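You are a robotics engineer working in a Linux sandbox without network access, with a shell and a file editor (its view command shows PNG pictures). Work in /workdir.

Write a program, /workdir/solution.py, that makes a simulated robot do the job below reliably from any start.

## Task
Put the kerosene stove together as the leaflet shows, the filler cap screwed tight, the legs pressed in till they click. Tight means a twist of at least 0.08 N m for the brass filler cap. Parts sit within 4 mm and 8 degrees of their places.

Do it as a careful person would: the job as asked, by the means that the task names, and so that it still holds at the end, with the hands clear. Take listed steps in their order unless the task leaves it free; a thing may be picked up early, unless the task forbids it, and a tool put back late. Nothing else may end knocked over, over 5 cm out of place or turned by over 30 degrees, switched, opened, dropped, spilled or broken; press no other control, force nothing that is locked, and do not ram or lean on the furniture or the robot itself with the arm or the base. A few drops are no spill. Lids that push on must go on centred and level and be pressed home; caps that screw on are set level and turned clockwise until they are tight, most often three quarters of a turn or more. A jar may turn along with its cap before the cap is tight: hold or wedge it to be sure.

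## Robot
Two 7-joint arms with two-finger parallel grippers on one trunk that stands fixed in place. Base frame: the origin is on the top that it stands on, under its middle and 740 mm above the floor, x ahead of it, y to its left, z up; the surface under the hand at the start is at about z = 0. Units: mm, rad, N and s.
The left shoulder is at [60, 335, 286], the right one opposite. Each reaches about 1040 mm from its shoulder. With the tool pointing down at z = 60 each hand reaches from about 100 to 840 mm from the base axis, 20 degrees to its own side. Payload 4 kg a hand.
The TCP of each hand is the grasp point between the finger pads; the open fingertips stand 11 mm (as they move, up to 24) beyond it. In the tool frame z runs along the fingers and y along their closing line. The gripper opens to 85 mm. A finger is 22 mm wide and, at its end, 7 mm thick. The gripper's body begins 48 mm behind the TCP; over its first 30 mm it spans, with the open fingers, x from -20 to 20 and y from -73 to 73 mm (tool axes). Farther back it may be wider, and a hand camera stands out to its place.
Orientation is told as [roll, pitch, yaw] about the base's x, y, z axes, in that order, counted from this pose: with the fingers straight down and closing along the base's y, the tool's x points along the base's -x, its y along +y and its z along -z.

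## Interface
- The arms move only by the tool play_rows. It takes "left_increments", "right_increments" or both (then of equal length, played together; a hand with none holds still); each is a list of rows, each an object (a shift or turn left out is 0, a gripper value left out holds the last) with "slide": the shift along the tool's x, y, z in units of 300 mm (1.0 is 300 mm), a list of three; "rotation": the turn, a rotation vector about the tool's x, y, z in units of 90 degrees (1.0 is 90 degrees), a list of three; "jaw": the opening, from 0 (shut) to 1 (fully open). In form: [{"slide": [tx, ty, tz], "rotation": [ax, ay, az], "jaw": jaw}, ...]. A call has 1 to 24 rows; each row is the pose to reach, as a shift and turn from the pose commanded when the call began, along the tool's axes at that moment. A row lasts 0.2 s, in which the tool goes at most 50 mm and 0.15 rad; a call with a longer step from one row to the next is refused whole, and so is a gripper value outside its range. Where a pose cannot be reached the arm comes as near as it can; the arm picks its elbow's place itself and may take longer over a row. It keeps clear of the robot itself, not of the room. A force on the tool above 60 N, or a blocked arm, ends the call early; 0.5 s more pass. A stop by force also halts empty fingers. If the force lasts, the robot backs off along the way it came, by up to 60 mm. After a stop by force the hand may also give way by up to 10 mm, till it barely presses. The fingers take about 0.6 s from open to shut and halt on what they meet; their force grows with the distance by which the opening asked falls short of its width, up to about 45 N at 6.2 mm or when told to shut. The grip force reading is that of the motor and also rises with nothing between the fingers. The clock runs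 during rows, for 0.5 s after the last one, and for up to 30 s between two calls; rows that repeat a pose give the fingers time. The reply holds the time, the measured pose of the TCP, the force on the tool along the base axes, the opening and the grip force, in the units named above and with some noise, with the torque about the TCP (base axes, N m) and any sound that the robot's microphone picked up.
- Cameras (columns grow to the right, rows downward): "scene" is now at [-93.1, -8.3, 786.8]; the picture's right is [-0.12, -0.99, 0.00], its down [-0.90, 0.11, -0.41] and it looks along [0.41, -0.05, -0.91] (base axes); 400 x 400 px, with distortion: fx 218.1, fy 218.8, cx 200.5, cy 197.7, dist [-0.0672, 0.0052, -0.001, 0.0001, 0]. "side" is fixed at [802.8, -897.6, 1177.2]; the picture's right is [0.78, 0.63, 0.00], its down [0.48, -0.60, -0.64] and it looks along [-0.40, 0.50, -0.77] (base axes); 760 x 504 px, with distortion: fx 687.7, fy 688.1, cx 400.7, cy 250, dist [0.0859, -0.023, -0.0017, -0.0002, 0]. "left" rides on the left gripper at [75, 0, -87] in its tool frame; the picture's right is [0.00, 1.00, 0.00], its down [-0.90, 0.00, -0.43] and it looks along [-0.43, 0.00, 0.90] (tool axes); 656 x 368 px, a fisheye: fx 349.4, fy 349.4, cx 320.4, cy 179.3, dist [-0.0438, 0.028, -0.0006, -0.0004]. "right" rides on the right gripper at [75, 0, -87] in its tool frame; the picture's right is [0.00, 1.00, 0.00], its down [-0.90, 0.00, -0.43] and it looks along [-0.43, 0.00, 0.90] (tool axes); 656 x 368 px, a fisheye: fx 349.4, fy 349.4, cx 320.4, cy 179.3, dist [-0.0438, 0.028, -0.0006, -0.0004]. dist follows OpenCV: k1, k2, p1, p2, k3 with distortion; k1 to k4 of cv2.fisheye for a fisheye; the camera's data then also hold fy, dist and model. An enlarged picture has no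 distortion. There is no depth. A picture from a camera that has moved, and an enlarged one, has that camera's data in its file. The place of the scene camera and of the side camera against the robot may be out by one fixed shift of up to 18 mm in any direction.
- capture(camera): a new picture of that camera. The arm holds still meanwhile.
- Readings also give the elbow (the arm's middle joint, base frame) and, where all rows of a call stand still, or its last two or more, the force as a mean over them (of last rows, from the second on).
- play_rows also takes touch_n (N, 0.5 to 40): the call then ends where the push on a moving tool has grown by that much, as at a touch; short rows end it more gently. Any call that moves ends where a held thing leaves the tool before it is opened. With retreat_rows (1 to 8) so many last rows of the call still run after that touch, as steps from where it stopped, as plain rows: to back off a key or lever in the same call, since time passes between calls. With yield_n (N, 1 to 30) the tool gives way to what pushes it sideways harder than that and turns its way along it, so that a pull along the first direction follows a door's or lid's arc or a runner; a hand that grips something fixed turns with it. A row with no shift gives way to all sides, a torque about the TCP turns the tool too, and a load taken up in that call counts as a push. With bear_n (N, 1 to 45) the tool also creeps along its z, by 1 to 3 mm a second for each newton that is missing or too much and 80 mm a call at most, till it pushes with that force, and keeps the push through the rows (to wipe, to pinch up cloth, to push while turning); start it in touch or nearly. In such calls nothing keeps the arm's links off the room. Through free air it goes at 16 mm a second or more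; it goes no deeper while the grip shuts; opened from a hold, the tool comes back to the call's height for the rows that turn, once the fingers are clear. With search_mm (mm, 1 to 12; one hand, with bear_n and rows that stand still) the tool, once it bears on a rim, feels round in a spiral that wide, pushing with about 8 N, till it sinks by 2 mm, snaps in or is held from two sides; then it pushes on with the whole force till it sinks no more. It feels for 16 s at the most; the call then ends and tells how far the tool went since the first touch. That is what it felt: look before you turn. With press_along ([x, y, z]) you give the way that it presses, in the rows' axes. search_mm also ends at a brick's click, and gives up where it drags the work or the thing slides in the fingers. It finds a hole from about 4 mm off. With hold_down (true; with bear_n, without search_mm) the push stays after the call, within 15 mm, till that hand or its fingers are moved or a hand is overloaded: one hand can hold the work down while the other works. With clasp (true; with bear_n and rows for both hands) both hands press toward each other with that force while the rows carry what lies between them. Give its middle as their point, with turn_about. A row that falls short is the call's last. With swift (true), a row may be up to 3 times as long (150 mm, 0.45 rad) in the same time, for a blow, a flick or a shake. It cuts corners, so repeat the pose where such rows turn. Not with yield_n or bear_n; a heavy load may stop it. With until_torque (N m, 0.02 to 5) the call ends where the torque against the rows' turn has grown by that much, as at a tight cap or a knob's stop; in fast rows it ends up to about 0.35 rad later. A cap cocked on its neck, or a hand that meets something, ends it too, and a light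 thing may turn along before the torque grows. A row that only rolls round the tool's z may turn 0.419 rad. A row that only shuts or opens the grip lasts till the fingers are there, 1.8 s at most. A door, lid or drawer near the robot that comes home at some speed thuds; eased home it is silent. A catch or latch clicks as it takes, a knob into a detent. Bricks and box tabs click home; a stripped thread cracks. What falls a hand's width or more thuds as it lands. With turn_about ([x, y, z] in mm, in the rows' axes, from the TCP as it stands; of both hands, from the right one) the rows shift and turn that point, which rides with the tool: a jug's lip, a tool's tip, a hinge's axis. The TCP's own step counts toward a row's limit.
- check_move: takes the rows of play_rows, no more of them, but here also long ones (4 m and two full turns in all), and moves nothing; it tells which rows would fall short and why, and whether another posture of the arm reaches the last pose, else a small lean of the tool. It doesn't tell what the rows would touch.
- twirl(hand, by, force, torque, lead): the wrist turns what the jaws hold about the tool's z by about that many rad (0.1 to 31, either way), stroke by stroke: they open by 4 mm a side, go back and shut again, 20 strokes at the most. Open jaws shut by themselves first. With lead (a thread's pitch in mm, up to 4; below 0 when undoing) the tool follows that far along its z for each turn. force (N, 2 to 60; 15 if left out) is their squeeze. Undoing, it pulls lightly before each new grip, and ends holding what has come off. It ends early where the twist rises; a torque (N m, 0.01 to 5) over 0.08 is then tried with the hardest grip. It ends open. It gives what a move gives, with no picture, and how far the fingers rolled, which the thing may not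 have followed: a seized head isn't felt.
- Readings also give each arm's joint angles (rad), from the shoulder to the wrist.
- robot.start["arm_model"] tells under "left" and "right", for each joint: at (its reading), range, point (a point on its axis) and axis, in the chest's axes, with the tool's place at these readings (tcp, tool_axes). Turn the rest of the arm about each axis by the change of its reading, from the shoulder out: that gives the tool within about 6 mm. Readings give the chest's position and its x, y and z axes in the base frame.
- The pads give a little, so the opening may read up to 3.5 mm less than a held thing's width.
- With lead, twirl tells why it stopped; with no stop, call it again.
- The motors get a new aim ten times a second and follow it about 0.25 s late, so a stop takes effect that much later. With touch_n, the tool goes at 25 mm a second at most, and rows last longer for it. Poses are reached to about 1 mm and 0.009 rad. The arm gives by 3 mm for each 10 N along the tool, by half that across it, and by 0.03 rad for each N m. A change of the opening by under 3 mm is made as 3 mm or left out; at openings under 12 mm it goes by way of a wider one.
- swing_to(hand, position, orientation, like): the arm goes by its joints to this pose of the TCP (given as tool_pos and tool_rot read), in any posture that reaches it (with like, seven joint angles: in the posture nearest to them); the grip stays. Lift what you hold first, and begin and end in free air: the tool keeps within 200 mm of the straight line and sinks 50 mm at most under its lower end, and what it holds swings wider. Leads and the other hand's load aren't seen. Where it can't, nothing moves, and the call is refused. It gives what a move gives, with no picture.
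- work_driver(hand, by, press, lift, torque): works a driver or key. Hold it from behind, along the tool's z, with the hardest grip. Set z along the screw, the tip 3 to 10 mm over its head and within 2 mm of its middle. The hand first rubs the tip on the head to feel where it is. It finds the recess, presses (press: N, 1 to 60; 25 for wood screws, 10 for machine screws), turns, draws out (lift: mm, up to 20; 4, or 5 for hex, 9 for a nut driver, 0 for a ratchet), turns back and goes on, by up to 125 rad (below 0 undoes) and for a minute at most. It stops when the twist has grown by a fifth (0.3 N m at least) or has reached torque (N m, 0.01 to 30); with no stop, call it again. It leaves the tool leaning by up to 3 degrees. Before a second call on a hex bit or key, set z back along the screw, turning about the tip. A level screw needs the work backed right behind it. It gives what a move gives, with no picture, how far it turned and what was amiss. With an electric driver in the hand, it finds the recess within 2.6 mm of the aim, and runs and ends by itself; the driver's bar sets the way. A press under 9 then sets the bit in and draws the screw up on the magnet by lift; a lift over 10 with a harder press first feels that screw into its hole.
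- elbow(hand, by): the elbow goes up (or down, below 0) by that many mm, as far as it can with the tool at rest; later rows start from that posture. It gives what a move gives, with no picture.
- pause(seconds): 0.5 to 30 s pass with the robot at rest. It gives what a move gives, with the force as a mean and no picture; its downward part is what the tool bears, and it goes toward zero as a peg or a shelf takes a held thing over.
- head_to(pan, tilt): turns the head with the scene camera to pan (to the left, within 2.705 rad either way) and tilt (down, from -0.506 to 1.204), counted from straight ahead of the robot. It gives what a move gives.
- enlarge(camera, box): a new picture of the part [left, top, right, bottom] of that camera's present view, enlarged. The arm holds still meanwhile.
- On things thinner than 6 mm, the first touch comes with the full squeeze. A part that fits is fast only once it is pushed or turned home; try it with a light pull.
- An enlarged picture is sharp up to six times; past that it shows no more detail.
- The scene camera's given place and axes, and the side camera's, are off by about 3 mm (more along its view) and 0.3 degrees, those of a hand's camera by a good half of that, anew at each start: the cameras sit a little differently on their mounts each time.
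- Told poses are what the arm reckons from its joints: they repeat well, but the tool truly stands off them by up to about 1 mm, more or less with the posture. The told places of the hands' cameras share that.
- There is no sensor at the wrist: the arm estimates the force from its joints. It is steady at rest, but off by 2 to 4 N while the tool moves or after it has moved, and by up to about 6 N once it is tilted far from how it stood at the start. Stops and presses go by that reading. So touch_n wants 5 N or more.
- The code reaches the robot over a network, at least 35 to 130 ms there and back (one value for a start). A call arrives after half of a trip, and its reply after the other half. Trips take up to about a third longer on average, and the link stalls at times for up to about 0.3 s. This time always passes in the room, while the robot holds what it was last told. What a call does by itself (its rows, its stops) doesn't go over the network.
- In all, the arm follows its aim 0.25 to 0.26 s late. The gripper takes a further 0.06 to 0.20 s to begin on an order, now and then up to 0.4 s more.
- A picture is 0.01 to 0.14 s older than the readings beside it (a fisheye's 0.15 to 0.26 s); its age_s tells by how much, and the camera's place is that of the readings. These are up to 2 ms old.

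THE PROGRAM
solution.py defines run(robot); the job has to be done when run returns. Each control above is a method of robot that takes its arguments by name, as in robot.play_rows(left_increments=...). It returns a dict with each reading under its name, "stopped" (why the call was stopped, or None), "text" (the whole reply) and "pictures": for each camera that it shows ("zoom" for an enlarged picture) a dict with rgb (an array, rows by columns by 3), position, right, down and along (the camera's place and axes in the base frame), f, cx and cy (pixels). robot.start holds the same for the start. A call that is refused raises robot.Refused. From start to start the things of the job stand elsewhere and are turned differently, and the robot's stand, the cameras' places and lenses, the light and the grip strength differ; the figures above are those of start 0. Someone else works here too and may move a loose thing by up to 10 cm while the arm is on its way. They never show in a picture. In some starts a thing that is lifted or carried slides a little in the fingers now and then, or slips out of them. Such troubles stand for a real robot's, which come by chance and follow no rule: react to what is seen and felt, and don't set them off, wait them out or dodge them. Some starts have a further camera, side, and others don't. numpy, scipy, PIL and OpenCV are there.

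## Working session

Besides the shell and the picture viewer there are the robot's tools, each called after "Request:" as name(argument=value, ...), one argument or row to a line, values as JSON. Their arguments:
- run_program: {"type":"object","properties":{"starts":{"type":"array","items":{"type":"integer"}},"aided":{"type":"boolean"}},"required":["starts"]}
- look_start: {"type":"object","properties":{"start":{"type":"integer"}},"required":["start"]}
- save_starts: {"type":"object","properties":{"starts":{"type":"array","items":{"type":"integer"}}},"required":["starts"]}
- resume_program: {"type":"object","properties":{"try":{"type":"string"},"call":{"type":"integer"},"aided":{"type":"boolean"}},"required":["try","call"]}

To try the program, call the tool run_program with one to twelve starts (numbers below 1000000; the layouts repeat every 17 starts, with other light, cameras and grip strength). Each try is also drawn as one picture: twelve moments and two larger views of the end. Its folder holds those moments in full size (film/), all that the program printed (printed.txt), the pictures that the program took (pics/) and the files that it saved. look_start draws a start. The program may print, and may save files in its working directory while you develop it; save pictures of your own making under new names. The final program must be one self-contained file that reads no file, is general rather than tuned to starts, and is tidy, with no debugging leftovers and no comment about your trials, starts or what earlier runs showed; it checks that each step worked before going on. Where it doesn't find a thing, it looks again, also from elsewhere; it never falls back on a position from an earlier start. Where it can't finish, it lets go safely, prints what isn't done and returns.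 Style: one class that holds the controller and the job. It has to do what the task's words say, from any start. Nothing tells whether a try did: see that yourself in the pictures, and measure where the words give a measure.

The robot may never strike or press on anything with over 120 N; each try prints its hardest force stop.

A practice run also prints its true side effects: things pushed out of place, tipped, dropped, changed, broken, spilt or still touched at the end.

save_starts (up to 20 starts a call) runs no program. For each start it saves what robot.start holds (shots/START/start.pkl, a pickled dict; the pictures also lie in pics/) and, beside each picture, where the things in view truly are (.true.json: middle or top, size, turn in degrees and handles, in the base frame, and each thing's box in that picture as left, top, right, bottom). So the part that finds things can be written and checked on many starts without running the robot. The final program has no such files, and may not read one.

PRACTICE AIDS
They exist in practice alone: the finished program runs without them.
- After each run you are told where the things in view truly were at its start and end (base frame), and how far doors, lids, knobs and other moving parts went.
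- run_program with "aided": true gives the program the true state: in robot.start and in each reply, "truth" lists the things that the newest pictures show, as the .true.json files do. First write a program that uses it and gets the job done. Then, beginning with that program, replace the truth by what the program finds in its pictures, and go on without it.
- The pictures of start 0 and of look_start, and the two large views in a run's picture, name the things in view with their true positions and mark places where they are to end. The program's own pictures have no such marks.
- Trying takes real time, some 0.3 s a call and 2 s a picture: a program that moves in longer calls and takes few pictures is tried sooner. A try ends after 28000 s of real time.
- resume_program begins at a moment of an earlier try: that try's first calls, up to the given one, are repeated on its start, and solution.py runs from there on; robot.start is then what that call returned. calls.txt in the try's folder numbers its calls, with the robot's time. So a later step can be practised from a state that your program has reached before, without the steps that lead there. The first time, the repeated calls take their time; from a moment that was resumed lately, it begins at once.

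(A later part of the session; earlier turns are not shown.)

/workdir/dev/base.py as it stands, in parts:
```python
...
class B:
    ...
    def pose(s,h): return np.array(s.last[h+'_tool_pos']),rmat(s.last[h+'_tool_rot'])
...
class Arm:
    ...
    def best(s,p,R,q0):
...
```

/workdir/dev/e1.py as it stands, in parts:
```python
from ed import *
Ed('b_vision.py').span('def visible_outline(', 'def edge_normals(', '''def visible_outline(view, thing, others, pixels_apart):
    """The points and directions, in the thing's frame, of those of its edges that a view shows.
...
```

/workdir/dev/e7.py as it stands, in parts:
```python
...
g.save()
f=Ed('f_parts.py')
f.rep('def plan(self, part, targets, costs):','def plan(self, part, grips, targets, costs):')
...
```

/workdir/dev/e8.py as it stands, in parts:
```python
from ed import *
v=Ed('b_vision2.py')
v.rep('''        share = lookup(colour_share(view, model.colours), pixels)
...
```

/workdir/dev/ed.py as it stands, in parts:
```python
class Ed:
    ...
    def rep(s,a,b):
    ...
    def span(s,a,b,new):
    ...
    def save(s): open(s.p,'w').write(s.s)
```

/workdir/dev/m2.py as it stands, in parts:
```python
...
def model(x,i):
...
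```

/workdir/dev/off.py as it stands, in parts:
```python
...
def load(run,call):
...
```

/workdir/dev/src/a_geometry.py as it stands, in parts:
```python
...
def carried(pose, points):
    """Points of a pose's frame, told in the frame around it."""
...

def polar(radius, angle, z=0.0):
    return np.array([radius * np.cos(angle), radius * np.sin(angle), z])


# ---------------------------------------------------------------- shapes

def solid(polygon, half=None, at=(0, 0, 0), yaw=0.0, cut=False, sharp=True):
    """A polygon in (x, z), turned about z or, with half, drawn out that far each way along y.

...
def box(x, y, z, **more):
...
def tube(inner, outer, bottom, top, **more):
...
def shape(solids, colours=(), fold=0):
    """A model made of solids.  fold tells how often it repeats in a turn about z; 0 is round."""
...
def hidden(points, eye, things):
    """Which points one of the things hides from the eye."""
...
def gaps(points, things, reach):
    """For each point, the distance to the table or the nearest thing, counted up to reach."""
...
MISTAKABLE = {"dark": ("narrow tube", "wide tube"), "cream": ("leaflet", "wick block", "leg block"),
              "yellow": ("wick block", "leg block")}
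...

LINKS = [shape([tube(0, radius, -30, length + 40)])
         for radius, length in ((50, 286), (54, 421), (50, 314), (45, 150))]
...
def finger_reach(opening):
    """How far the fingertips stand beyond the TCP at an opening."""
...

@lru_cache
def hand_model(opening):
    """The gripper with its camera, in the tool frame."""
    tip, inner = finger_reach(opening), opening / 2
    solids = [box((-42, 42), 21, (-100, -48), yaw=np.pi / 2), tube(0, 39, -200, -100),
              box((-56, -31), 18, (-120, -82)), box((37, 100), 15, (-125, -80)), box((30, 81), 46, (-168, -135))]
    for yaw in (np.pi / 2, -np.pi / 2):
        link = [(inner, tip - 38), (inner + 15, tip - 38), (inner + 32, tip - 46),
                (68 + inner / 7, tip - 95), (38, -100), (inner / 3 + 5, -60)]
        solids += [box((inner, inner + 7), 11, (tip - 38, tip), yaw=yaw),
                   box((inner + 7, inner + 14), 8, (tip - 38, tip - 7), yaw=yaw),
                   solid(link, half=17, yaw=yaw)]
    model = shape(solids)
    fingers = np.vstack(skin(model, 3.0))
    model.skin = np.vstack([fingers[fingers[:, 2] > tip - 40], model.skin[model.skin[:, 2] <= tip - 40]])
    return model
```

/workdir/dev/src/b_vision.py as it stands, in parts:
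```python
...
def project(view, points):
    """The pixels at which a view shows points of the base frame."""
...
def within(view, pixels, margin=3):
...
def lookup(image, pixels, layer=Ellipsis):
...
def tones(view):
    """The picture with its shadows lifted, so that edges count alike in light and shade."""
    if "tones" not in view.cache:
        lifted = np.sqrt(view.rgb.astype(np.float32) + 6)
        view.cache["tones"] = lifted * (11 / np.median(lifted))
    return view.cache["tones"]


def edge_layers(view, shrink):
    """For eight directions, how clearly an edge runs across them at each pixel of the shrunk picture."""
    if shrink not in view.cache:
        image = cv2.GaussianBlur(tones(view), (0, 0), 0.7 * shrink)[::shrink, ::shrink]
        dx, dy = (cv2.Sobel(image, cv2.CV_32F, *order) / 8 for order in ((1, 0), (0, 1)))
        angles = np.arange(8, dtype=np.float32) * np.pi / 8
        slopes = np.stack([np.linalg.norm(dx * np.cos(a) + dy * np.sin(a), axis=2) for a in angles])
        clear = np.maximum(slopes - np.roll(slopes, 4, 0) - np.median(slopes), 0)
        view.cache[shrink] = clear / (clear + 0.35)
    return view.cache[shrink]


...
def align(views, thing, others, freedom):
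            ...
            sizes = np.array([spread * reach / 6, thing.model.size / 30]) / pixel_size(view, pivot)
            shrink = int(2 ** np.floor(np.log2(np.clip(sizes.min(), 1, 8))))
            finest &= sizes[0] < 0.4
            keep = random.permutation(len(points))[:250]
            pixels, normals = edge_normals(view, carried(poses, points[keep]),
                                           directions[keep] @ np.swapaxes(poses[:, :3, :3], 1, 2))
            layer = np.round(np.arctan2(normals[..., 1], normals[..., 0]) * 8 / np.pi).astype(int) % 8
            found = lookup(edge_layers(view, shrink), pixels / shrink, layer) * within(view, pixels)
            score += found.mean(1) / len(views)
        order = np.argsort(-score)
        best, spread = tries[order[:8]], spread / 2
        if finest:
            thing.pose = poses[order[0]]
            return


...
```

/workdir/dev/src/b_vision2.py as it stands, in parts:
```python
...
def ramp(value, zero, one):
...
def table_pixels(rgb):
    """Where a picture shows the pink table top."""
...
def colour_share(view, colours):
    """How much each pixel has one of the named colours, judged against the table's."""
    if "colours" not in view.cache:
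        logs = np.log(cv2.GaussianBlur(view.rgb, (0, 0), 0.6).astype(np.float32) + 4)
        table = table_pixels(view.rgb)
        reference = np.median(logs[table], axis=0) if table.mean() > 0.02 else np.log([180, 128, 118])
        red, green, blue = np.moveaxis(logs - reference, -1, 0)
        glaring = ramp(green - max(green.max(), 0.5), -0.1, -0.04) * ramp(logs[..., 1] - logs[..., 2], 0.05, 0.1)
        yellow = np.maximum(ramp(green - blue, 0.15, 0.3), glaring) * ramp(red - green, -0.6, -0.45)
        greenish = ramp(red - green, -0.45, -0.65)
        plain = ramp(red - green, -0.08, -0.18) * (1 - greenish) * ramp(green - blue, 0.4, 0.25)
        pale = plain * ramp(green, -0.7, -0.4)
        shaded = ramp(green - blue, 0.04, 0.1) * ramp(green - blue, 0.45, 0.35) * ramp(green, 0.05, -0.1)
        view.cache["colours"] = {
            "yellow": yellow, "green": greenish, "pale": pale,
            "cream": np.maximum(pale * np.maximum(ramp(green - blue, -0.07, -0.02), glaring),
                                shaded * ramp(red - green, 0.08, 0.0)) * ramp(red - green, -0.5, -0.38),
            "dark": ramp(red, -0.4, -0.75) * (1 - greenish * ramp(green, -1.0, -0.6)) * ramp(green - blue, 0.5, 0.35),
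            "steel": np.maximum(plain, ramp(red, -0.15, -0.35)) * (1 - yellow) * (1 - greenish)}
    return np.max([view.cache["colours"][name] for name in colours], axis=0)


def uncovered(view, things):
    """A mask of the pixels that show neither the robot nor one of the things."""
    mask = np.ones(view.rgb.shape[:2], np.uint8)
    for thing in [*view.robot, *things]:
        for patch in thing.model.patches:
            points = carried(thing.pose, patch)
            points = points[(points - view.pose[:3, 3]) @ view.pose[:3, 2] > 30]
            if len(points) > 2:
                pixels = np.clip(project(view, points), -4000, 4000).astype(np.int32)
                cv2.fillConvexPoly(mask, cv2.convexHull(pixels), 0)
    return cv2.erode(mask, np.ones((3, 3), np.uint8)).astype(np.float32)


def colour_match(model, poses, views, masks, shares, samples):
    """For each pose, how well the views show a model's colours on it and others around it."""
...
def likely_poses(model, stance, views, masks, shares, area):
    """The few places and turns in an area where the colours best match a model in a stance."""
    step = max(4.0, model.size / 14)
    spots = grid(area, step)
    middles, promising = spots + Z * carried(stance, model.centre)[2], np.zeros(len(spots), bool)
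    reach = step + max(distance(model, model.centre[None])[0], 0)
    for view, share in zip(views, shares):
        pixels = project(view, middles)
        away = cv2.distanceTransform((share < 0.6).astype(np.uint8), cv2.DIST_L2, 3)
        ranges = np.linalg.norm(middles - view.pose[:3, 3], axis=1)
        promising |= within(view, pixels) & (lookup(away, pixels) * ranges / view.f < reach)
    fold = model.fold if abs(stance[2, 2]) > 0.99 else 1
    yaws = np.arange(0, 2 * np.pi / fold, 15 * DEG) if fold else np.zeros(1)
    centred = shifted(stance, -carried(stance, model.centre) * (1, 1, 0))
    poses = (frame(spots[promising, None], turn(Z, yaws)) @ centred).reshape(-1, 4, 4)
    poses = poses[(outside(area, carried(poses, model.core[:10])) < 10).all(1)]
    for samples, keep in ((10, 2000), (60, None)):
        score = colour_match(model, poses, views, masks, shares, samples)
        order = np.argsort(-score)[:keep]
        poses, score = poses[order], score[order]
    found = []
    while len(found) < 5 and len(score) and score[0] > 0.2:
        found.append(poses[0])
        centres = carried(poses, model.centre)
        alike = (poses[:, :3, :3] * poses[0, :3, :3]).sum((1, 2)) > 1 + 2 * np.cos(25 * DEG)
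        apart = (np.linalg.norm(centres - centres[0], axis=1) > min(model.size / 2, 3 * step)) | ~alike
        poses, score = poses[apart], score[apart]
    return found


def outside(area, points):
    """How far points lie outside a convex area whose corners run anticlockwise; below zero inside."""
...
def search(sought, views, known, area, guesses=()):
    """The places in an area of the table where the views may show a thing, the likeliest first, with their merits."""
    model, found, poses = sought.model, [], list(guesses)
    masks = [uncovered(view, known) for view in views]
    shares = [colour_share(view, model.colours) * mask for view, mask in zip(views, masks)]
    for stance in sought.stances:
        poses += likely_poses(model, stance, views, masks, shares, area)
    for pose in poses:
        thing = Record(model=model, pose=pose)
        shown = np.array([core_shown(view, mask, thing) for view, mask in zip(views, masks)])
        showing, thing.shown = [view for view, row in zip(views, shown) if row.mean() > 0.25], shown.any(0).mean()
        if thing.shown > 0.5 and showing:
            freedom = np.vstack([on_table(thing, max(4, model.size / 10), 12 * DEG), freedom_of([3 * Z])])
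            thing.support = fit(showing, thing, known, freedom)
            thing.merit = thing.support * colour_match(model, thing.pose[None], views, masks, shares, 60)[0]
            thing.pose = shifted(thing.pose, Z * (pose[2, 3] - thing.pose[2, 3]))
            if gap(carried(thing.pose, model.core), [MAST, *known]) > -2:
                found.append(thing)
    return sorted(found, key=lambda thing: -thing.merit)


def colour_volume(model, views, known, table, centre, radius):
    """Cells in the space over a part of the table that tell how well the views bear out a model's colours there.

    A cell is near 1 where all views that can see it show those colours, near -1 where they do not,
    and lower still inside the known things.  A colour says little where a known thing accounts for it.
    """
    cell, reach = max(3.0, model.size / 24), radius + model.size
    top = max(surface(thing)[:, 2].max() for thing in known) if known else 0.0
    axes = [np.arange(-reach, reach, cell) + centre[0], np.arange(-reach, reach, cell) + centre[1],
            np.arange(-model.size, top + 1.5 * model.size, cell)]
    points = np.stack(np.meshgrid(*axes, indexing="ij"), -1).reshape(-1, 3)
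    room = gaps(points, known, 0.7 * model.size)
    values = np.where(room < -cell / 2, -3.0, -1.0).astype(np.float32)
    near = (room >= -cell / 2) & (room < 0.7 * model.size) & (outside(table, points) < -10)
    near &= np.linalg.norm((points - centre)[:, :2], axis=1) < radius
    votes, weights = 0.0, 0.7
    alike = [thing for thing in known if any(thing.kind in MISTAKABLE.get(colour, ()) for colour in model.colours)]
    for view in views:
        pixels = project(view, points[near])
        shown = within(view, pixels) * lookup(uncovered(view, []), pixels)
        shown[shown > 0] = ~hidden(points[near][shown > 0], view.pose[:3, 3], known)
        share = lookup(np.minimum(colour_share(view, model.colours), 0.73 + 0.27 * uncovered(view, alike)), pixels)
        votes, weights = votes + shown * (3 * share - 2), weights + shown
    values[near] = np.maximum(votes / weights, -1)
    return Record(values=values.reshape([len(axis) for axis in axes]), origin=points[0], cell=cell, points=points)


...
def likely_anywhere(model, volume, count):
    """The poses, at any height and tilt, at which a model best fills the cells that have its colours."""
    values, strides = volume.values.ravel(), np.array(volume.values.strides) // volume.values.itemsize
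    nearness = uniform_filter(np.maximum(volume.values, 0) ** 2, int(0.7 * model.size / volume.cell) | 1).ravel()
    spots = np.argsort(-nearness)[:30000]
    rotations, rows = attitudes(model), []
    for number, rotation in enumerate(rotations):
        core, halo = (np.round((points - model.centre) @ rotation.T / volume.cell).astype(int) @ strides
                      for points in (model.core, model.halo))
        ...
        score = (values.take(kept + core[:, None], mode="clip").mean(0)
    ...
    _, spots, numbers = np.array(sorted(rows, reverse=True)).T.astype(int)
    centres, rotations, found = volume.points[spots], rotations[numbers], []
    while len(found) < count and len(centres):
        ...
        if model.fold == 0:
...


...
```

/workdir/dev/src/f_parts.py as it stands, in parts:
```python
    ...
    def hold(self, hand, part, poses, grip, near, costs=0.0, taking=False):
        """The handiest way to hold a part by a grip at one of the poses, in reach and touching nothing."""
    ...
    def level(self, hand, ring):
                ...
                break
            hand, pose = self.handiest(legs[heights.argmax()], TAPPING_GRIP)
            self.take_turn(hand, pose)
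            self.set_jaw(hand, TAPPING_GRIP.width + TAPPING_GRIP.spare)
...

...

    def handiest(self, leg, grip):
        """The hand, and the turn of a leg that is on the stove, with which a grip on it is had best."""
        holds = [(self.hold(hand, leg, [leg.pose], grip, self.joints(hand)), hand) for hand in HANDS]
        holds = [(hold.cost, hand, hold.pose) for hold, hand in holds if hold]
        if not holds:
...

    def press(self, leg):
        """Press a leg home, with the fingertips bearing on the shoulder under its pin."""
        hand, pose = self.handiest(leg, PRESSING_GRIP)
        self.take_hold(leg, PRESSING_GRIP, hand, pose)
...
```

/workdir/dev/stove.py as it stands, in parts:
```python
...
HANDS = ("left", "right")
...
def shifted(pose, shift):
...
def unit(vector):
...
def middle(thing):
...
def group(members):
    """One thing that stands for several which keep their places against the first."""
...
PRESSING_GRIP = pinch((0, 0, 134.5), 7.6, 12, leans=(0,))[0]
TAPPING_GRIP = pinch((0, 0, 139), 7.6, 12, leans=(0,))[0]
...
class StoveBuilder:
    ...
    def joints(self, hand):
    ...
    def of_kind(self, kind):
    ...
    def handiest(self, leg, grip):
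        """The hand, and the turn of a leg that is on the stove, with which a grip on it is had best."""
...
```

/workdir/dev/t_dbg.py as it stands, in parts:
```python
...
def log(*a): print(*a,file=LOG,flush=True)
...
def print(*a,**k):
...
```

View /workdir/runs/035_start39/film.png

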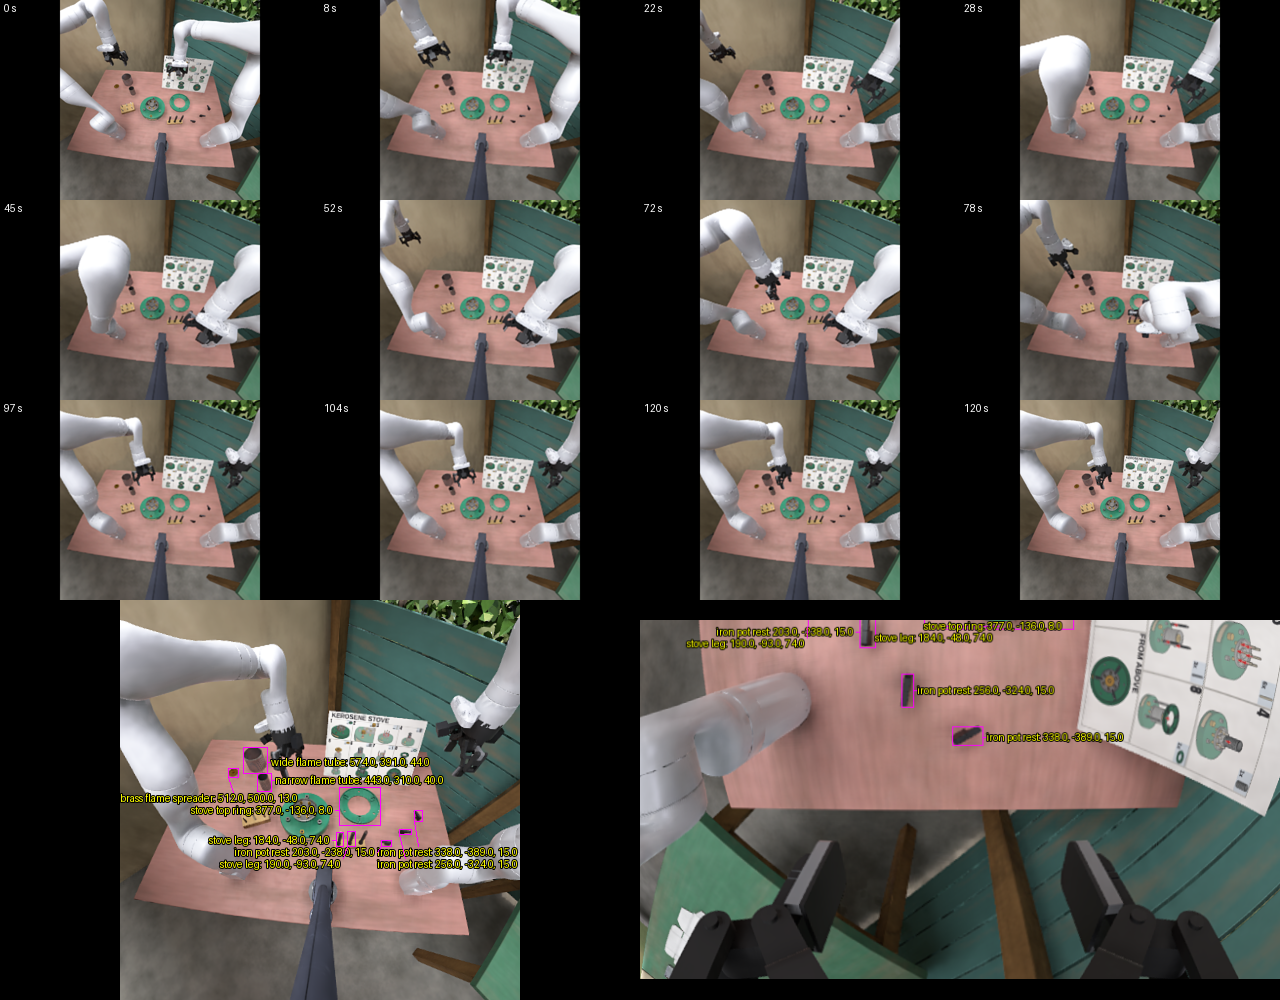

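View /workdir/runs/035_start45/film.png

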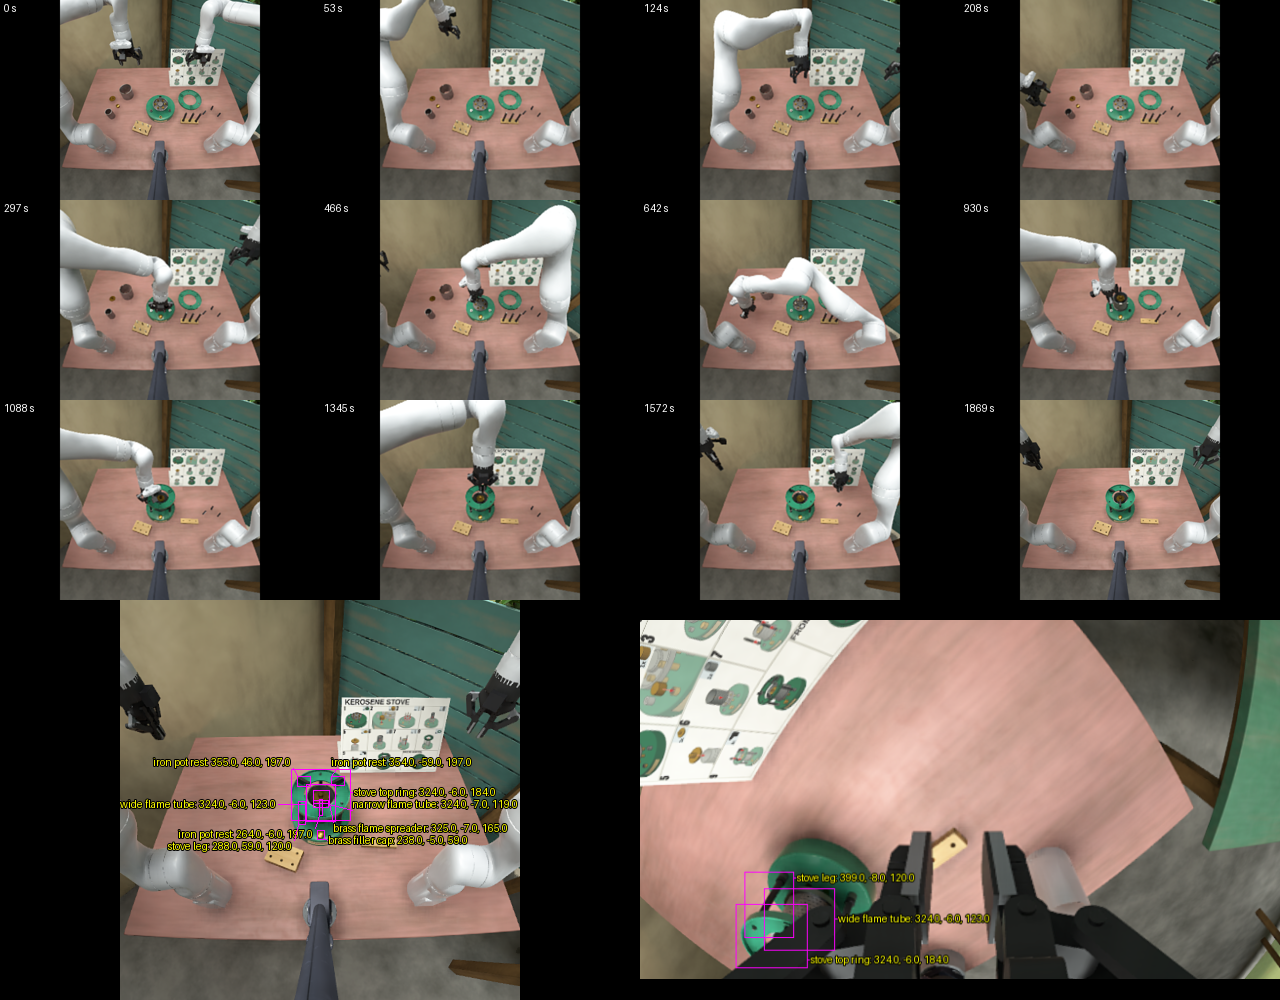

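```bash
cd /workdir/dev; cat > y1.py <<'EOF'
from ed import Ed
e=Ed('a_geometry.py')
e.rep('''@lru_cache
def hand_model(opening):''','''@lru_cache(16)
def hand_model(opening):''')
e.rep('''    tip, inner = finger_reach(opening), opening / 2
    solids = [box((-42, 42), 21, (-100, -48), yaw=np.pi / 2), tube(0, 39, -200, -100),
              box((-56, -31), 18, (-120, -82)), box((37, 100), 15, (-125, -80)), box((30, 81), 46, (-168, -135))]
''','''    tip, inner, solids = finger_reach(opening), opening / 2, list(HAND_BODY)
''')
e.rep('''LINKS = [shape(''','''HAND_BODY = [box((-42, 42), 21, (-100, -48), yaw=np.pi / 2), tube(0, 39, -200, -100),
             box((-56, -31), 18, (-120, -82)), box((37, 100), 15, (-125, -80)), box((30, 81), 46, (-168, -135))]

LINKS = [shape(''')
e.rep('''def polar(radius, angle, z=0.0):
    return np.array([radius * np.cos(angle), radius * np.sin(angle), z])
''','''def polar(radius, angle, z=0.0):
    return np.array([radius * np.cos(angle), radius * np.sin(angle), z])


def piecemeal(function, rows, size):
    """A function's results for many rows, worked out so many rows at a time to spare memory."""
    return np.concatenate([function(piece) for piece in np.array_split(rows, len(rows) // size + 1)])
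''')
e.save()
e=Ed('b_vision.py')
e.rep('''    if "tones" not in view.cache:
        lifted = np.sqrt(view.rgb.astype(np.float32) + 6)
        view.cache["tones"] = lifted * (11 / np.median(lifted))
    return view.cache["tones"]
''','''    lifted = np.sqrt(view.rgb.astype(np.float32) + 6)
    return lifted * (11 / np.median(lifted))
''')
e.rep('''        view.cache[shrink] = clear / (clear + 0.35)
''','''        view.cache[shrink] = (clear / (clear + 0.35)).astype(np.float16)
''')
e.rep('''            score += found.mean(1) / len(views)''','''            score += found.mean(1, dtype=float) / len(views)''')
e.save()
e=Ed('b_vision2.py')
e.span('''    if "colours" not in view.cache:''','''def uncovered''','''    logs = np.log(cv2.GaussianBlur(view.rgb, (0, 0), 0.6).astype(np.float32) + 4)
    table = table_pixels(view.rgb)
    reference = np.median(logs[table], axis=0) if table.mean() > 0.02 else np.log([180, 128, 118], dtype=np.float32)
    red, green, blue = np.moveaxis(logs - reference, -1, 0)
    glaring = ramp(green - max(green.max(), 0.5), -0.1, -0.04) * ramp(logs[..., 1] - logs[..., 2], 0.05, 0.1)
    yellow = np.maximum(ramp(green - blue, 0.15, 0.3), glaring) * ramp(red - green, -0.6, -0.45)
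    greenish = ramp(red - green, -0.45, -0.65)
    plain = ramp(red - green, -0.08, -0.18) * (1 - greenish) * ramp(green - blue, 0.4, 0.25)
    pale = plain * ramp(green, -0.7, -0.4)
    shaded = ramp(green - blue, 0.04, 0.1) * ramp(green - blue, 0.45, 0.35) * ramp(green, 0.05, -0.1)
    shares = {
        "yellow": yellow, "green": greenish, "pale": pale,
        "cream": np.maximum(pale * np.maximum(ramp(green - blue, -0.07, -0.02), glaring),
                            shaded * ramp(red - green, 0.08, 0.0)) * ramp(red - green, -0.5, -0.38),
        "dark": ramp(red, -0.4, -0.75) * (1 - greenish * ramp(green, -1.0, -0.6)) * ramp(green - blue, 0.5, 0.35),
        "steel": np.maximum(plain, ramp(red, -0.15, -0.35)) * (1 - yellow) * (1 - greenish)}
    return np.max([shares[name] for name in colours], axis=0)


''')
e.rep('''    poses = poses[(outside(area, carried(poses, model.core[:10])) < 10).all(1)]
''','''    poses = poses[piecemeal(lambda some: (outside(area, carried(some, model.core[:10])) < 10).all(1), poses, 5000)]
''')
e.rep('''        score = colour_match(model, poses, views, masks, shares, samples)
''','''        score = piecemeal(lambda some: colour_match(model, some, views, masks, shares, samples), poses, 5000)
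''')
e.rep('''                found.append(thing)
    return sorted(''','''                found.append(thing)
    for view in views:
        view.cache.clear()
    return sorted(''')
e.rep('''    points = np.stack(np.meshgrid(*axes, indexing="ij"), -1).reshape(-1, 3)
    room = gaps(points, known, 0.7 * model.size)
    values = np.where(room < -cell / 2, -3.0, -1.0).astype(np.float32)
    near = (room >= -cell / 2) & (room < 0.7 * model.size) & (outside(table, points) < -10)
    near &= np.linalg.norm((points - centre)[:, :2], axis=1) < radius
    votes, weights = 0.0, 0.7
    alike = [thing for thing in known if any(thing.kind in MISTAKABLE.get(colour, ()) for colour in model.colours)]
    for view in views:
        pixels = project(view, points[near])
        shown = within(view, pixels) * lookup(uncovered(view, []), pixels)
        shown[shown > 0] = ~hidden(points[near][shown > 0], view.pose[:3, 3], known)
        share = lookup(np.minimum(colour_share(view, model.colours), 0.73 + 0.27 * uncovered(view, alike)), pixels)
        votes, weights = votes + shown * (3 * share - 2), weights + shown
    values[near] = np.maximum(votes / weights, -1)
    return Record(values=values.reshape([len(axis) for axis in axes]), origin=points[0], cell=cell, points=points)
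''','''    origin, counts = np.array([axis[0] for axis in axes]), [len(axis) for axis in axes]
    alike = [thing for thing in known if any(thing.kind in MISTAKABLE.get(colour, ()) for colour in model.colours)]
    masks = [uncovered(view, []) for view in views]
    shares = [np.minimum(colour_share(view, model.colours), 0.73 + 0.27 * uncovered(view, alike)) for view in views]

    def places(numbers):
        return origin + cell * np.stack(np.unravel_index(numbers, counts), 1)

    def judge(numbers):
        points, votes, weights = places(numbers), 0.0, 0.7
        room = gaps(points, known, 0.7 * model.size)
        values = np.where(room < -cell / 2, -3.0, -1.0).astype(np.float32)
        near = (room >= -cell / 2) & (room < 0.7 * model.size) & (outside(table, points) < -10)
        near &= np.linalg.norm((points - centre)[:, :2], axis=1) < radius
        for view, mask, share in zip(views, masks, shares):
            pixels = project(view, points[near])
            shown = within(view, pixels) * lookup(mask, pixels)
            shown[shown > 0] = ~hidden(points[near][shown > 0], view.pose[:3, 3], known)
            votes, weights = votes + shown * (3 * lookup(share, pixels) - 2), weights + shown
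        values[near] = np.maximum(votes / weights, -1)
        return values

    values = piecemeal(judge, np.arange(np.prod(counts)), 100000).reshape(counts)
    return Record(values=values, origin=origin, cell=cell, places=places)
''')
e.rep('volume.points[spots]','volume.places(spots)')
e.save()
EOF
python3 y1.py; ./build.sh t_dbg.py t_a.py; awk 'length>120{print FILENAME":"FNR": "length}' src/*.py; OMP_NUM_THREADS=1 timeout 570 python3 x15.py | tee /tmp/mem1.txt
```

```text
module (hwm, anon) [106, 62]
leaflet all    now 10 peak 107 [237, 121] 5.6s
    0.2678101675508095 [ 608.79 -177.02  131.  ]
leg block      now 11 peak 59 [237, 129] 13.6s
    0.238 [ 240.77 -140.81   71.  ]
tank           now 11 peak 59 [237, 127] 14.2s
    0.3 [292.46  98.65  44.5 ]
wick block     now 11 peak 58 [237, 129] 12.1s
    0.269 [249.3  318.01  31.  ]
ring           now 11 peak 59 [237, 121] 9.8s
    0.381 [ 375.38 -138.77    7.5 ]
wide tube      now 11 peak 54 [237, 121] 3.5s
    0.304 [460.38 395.27  44.  ]
narrow tube    now 11 peak 53 [237, 121] 4.5s
    0.371 [329.   408.77  40.  ]
spreader       now 11 peak 53 [237, 121] 4.3s
    0.436 [458.69 545.71  12.5 ]
cap            now 11 peak 52 [237, 121] 4.0s
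    0.478 [235.78 464.35   9.  ]
rest           now 11 peak 52 [237, 136] 6.3s
    0.517 [ 158.81 -240.54   15.  ]
hands          now 37 peak 68 [237, 147] 7.6s
hunt wick      now 93 peak 123 [259, 197] 19.5s
    0.0 [284.2  167.71 105.52]
hunt leg       now 121 peak 187 [325, 276] 37.2s
    0.177 [305.72 184.49  91.22]
hunt cap       now 121 peak 160 [325, 276] 18.5s
    0.092 [213.5  285.83  29.22]
hunt rest      now 121 peak 160 [337, 277] 31.0s
    0.262 [282.73 185.83  83.52]
hunt ring      now 121 peak 162 [338, 278] 50.9s
    0.094 [262.71 181.23 114.42]
hunt wide tube now 121 peak 161 [338, 278] 30.3s
    0.015 [292.4  168.28 136.87]
```

```bash
cd /workdir/dev; cat > x16.py <<'EOF'
from off import *
for run in sorted(glob.glob('/workdir/runs/034_*')):
    run=run.split('/')[-1]; t=open('/workdir/runs/%s/log.txt'%run).read()
    c=[int(m.group(1)) for m in re.finditer(r'CHECKPOINT (\d+) step \d+ rest try 1 ',t)][-1]
    b=load(run,c); s=run[-2:]+' '
    ring=b.of_kind('ring')[0]
    for leg in b.of_kind('leg'):
        p=leg.pose; out=unit((middle(leg)-middle(ring))*(1,1,0)); r=np.linalg.norm((middle(leg)-middle(ring))[:2]); s+=' r=%.1f '%r
        for d in (-3,0,0.5,1,1.5,2):
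            leg.pose=shifted(p,(75+d-r)*out)
            try: b.handiest(leg,TAPPING_GRIP); s+='o'
            except RuntimeError: s+='X'
        leg.pose=p
    print(s,flush=True)
EOF
OMP_NUM_THREADS=1 timeout 500 python3 x16.py; grep -n "play_rows\|enlarge" /workdir/runs/035_start45/calls.txt | sed -n '1,1p'; awk '$2>1040 && $2<1180 {printf "%s:%s ", $2,substr($4,1,4)}' /workdir/runs/035_start45/calls.txt
```

```text
29  r=74.8 ooXXXX r=75.0 ooXXXX r=76.0 ooXXXX
31  r=75.9 ooXXXX r=74.1 ooXXXX r=75.6 ooXXXX
33  r=75.2 ooXXXX r=74.2 ooXXXX r=75.4 ooXXXX
34  r=75.3 ooXXXX r=74.1 ooXXXX r=75.1 ooXXXX
35  r=74.7 ooXXXX r=73.9 ooXXXX r=74.7 ooXXXX
36  r=75.4 ooXXXX r=74.9 ooXXXX r=75.7 ooXXXX
37  r=75.2 ooXXXX r=74.0 ooXXXX r=75.2 ooXXXX
38  r=75.4 ooXXXX r=74.8 ooXXXX r=75.2 ooXXXX
1:1 1.0 s play_rows
1040.8:play 1043.6:swin 1044.7:paus 1044.8:enla 1047.3:play 1048.9:play 1049.6:play 1050.4:play 1053.6:play 1055.2:play 1056.8:play 1058.2:play 1059.3:paus 1059.3:enla 1061.3:play 1064.3:play 1065.6:play 1066.7:swin 1067.8:paus 1067.8:enla 1069.7:play 1070.8:paus 1070.9:enla 1072.5:play 1074.3:play 1076.0:play 1078.4:play 1079.6:swin 1080.7:paus 1080.8:enla 1083.3:play 1084.8:play 1087.8:play 1089.6:play 1091.2:play 1092.5:play 1093.6:paus 1093.7:enla 1095.6:play 1098.6:play 1099.8:play 1100.8:swin 1101.9:paus 1102.0:enla 1103.7:play 1104.8:paus 1104.9:enla 1107.4:play 1108.6:play 1111.0:play 1112.2:swin 1113.3:paus 1113.4:enla 1117.6:swin 1118.7:paus 1118.8:enla 1121.5:play 1122.7:play 1123.4:play 1124.2:play 1125.0:play 1128.2:play 1129.9:play 1131.5:play 1133.5:play 1134.8:play 1135.9:paus 1136.0:enla 1137.9:play 1140.9:play 1142.0:play 1143.0:swin 1144.0:paus 1144.1:enla 1145.8:play 1146.9:paus 1147.0:enla 1149.5:play 1151.2:play 1153.6:play 1154.8:swin 1155.9:paus 1156.0:enla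 1160.4:swin 1161.4:paus 1161.5:enla 1164.2:play 1165.8:play 1168.9:play 1170.7:play 1172.6:play 1174.2:play 1175.5:play 1176.6:paus 1176.7:enla 1178.6:play 
```

```bash
cd /workdir/dev; cat > y1.py <<'EOF'
from ed import Ed
e=Ed('f_parts.py')
e.rep('''            hand, pose = self.handiest(legs[heights.argmax()], TAPPING_GRIP)
''','''            leg = legs[heights.argmax()]
            inside_the_rim = shifted(leg.pose, 3 * unit((middle(ring) - middle(leg)) * (1, 1, 0)))
            hand, pose = self.handiest(leg, inside_the_rim, TAPPING_GRIP)
''')
e.rep('''    def handiest(self, leg, grip):
        """The hand, and the turn of a leg that is on the stove, with which a grip on it is had best."""
        holds = [(self.hold(hand, leg, [leg.pose], grip, self.joints(hand)), hand) for hand in HANDS]
''','''    def handiest(self, leg, pose, grip):
        """The hand, and the turn of a leg's pose on the stove, with which a grip on it is had best."""
        holds = [(self.hold(hand, leg, [pose], grip, self.joints(hand)), hand) for hand in HANDS]
''')
e.rep('self.handiest(leg, PRESSING_GRIP)','self.handiest(leg, leg.pose, PRESSING_GRIP)')
e.save()
EOF
python3 y1.py; ./build.sh t_dbg.py t_a.py; sed -i 's/try: b.handiest(leg,TAPPING_GRIP); s+=.o./try: b.handiest(leg,shifted(leg.pose,-3*out),TAPPING_GRIP); s+="o"/; s/for d in (-3,0,0.5,1,1.5,2)/for d in (-2,-1,0,1,2,3)/' x16.py; OMP_NUM_THREADS=1 timeout 500 python3 x16.py; cp -r src src_036
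```

```text
29  r=74.8 oooooo r=75.0 oooooo r=76.0 oooooo
31  r=75.9 oooooo r=74.1 oooooo r=75.6 oooooo
33  r=75.2 oooooo r=74.2 oooooo r=75.4 oooooo
34  r=75.3 oooooo r=74.1 oooooo r=75.1 oooooo
35  r=74.7 oooooo r=73.9 oooooo r=74.7 oooooo
36  r=75.4 oooooo r=74.9 oooooo r=75.7 oooooo
37  r=75.2 oooooo r=74.0 oooooo r=75.2 oooooo
38  r=75.4 oooooo r=74.8 oooooo r=75.2 oooooo
```

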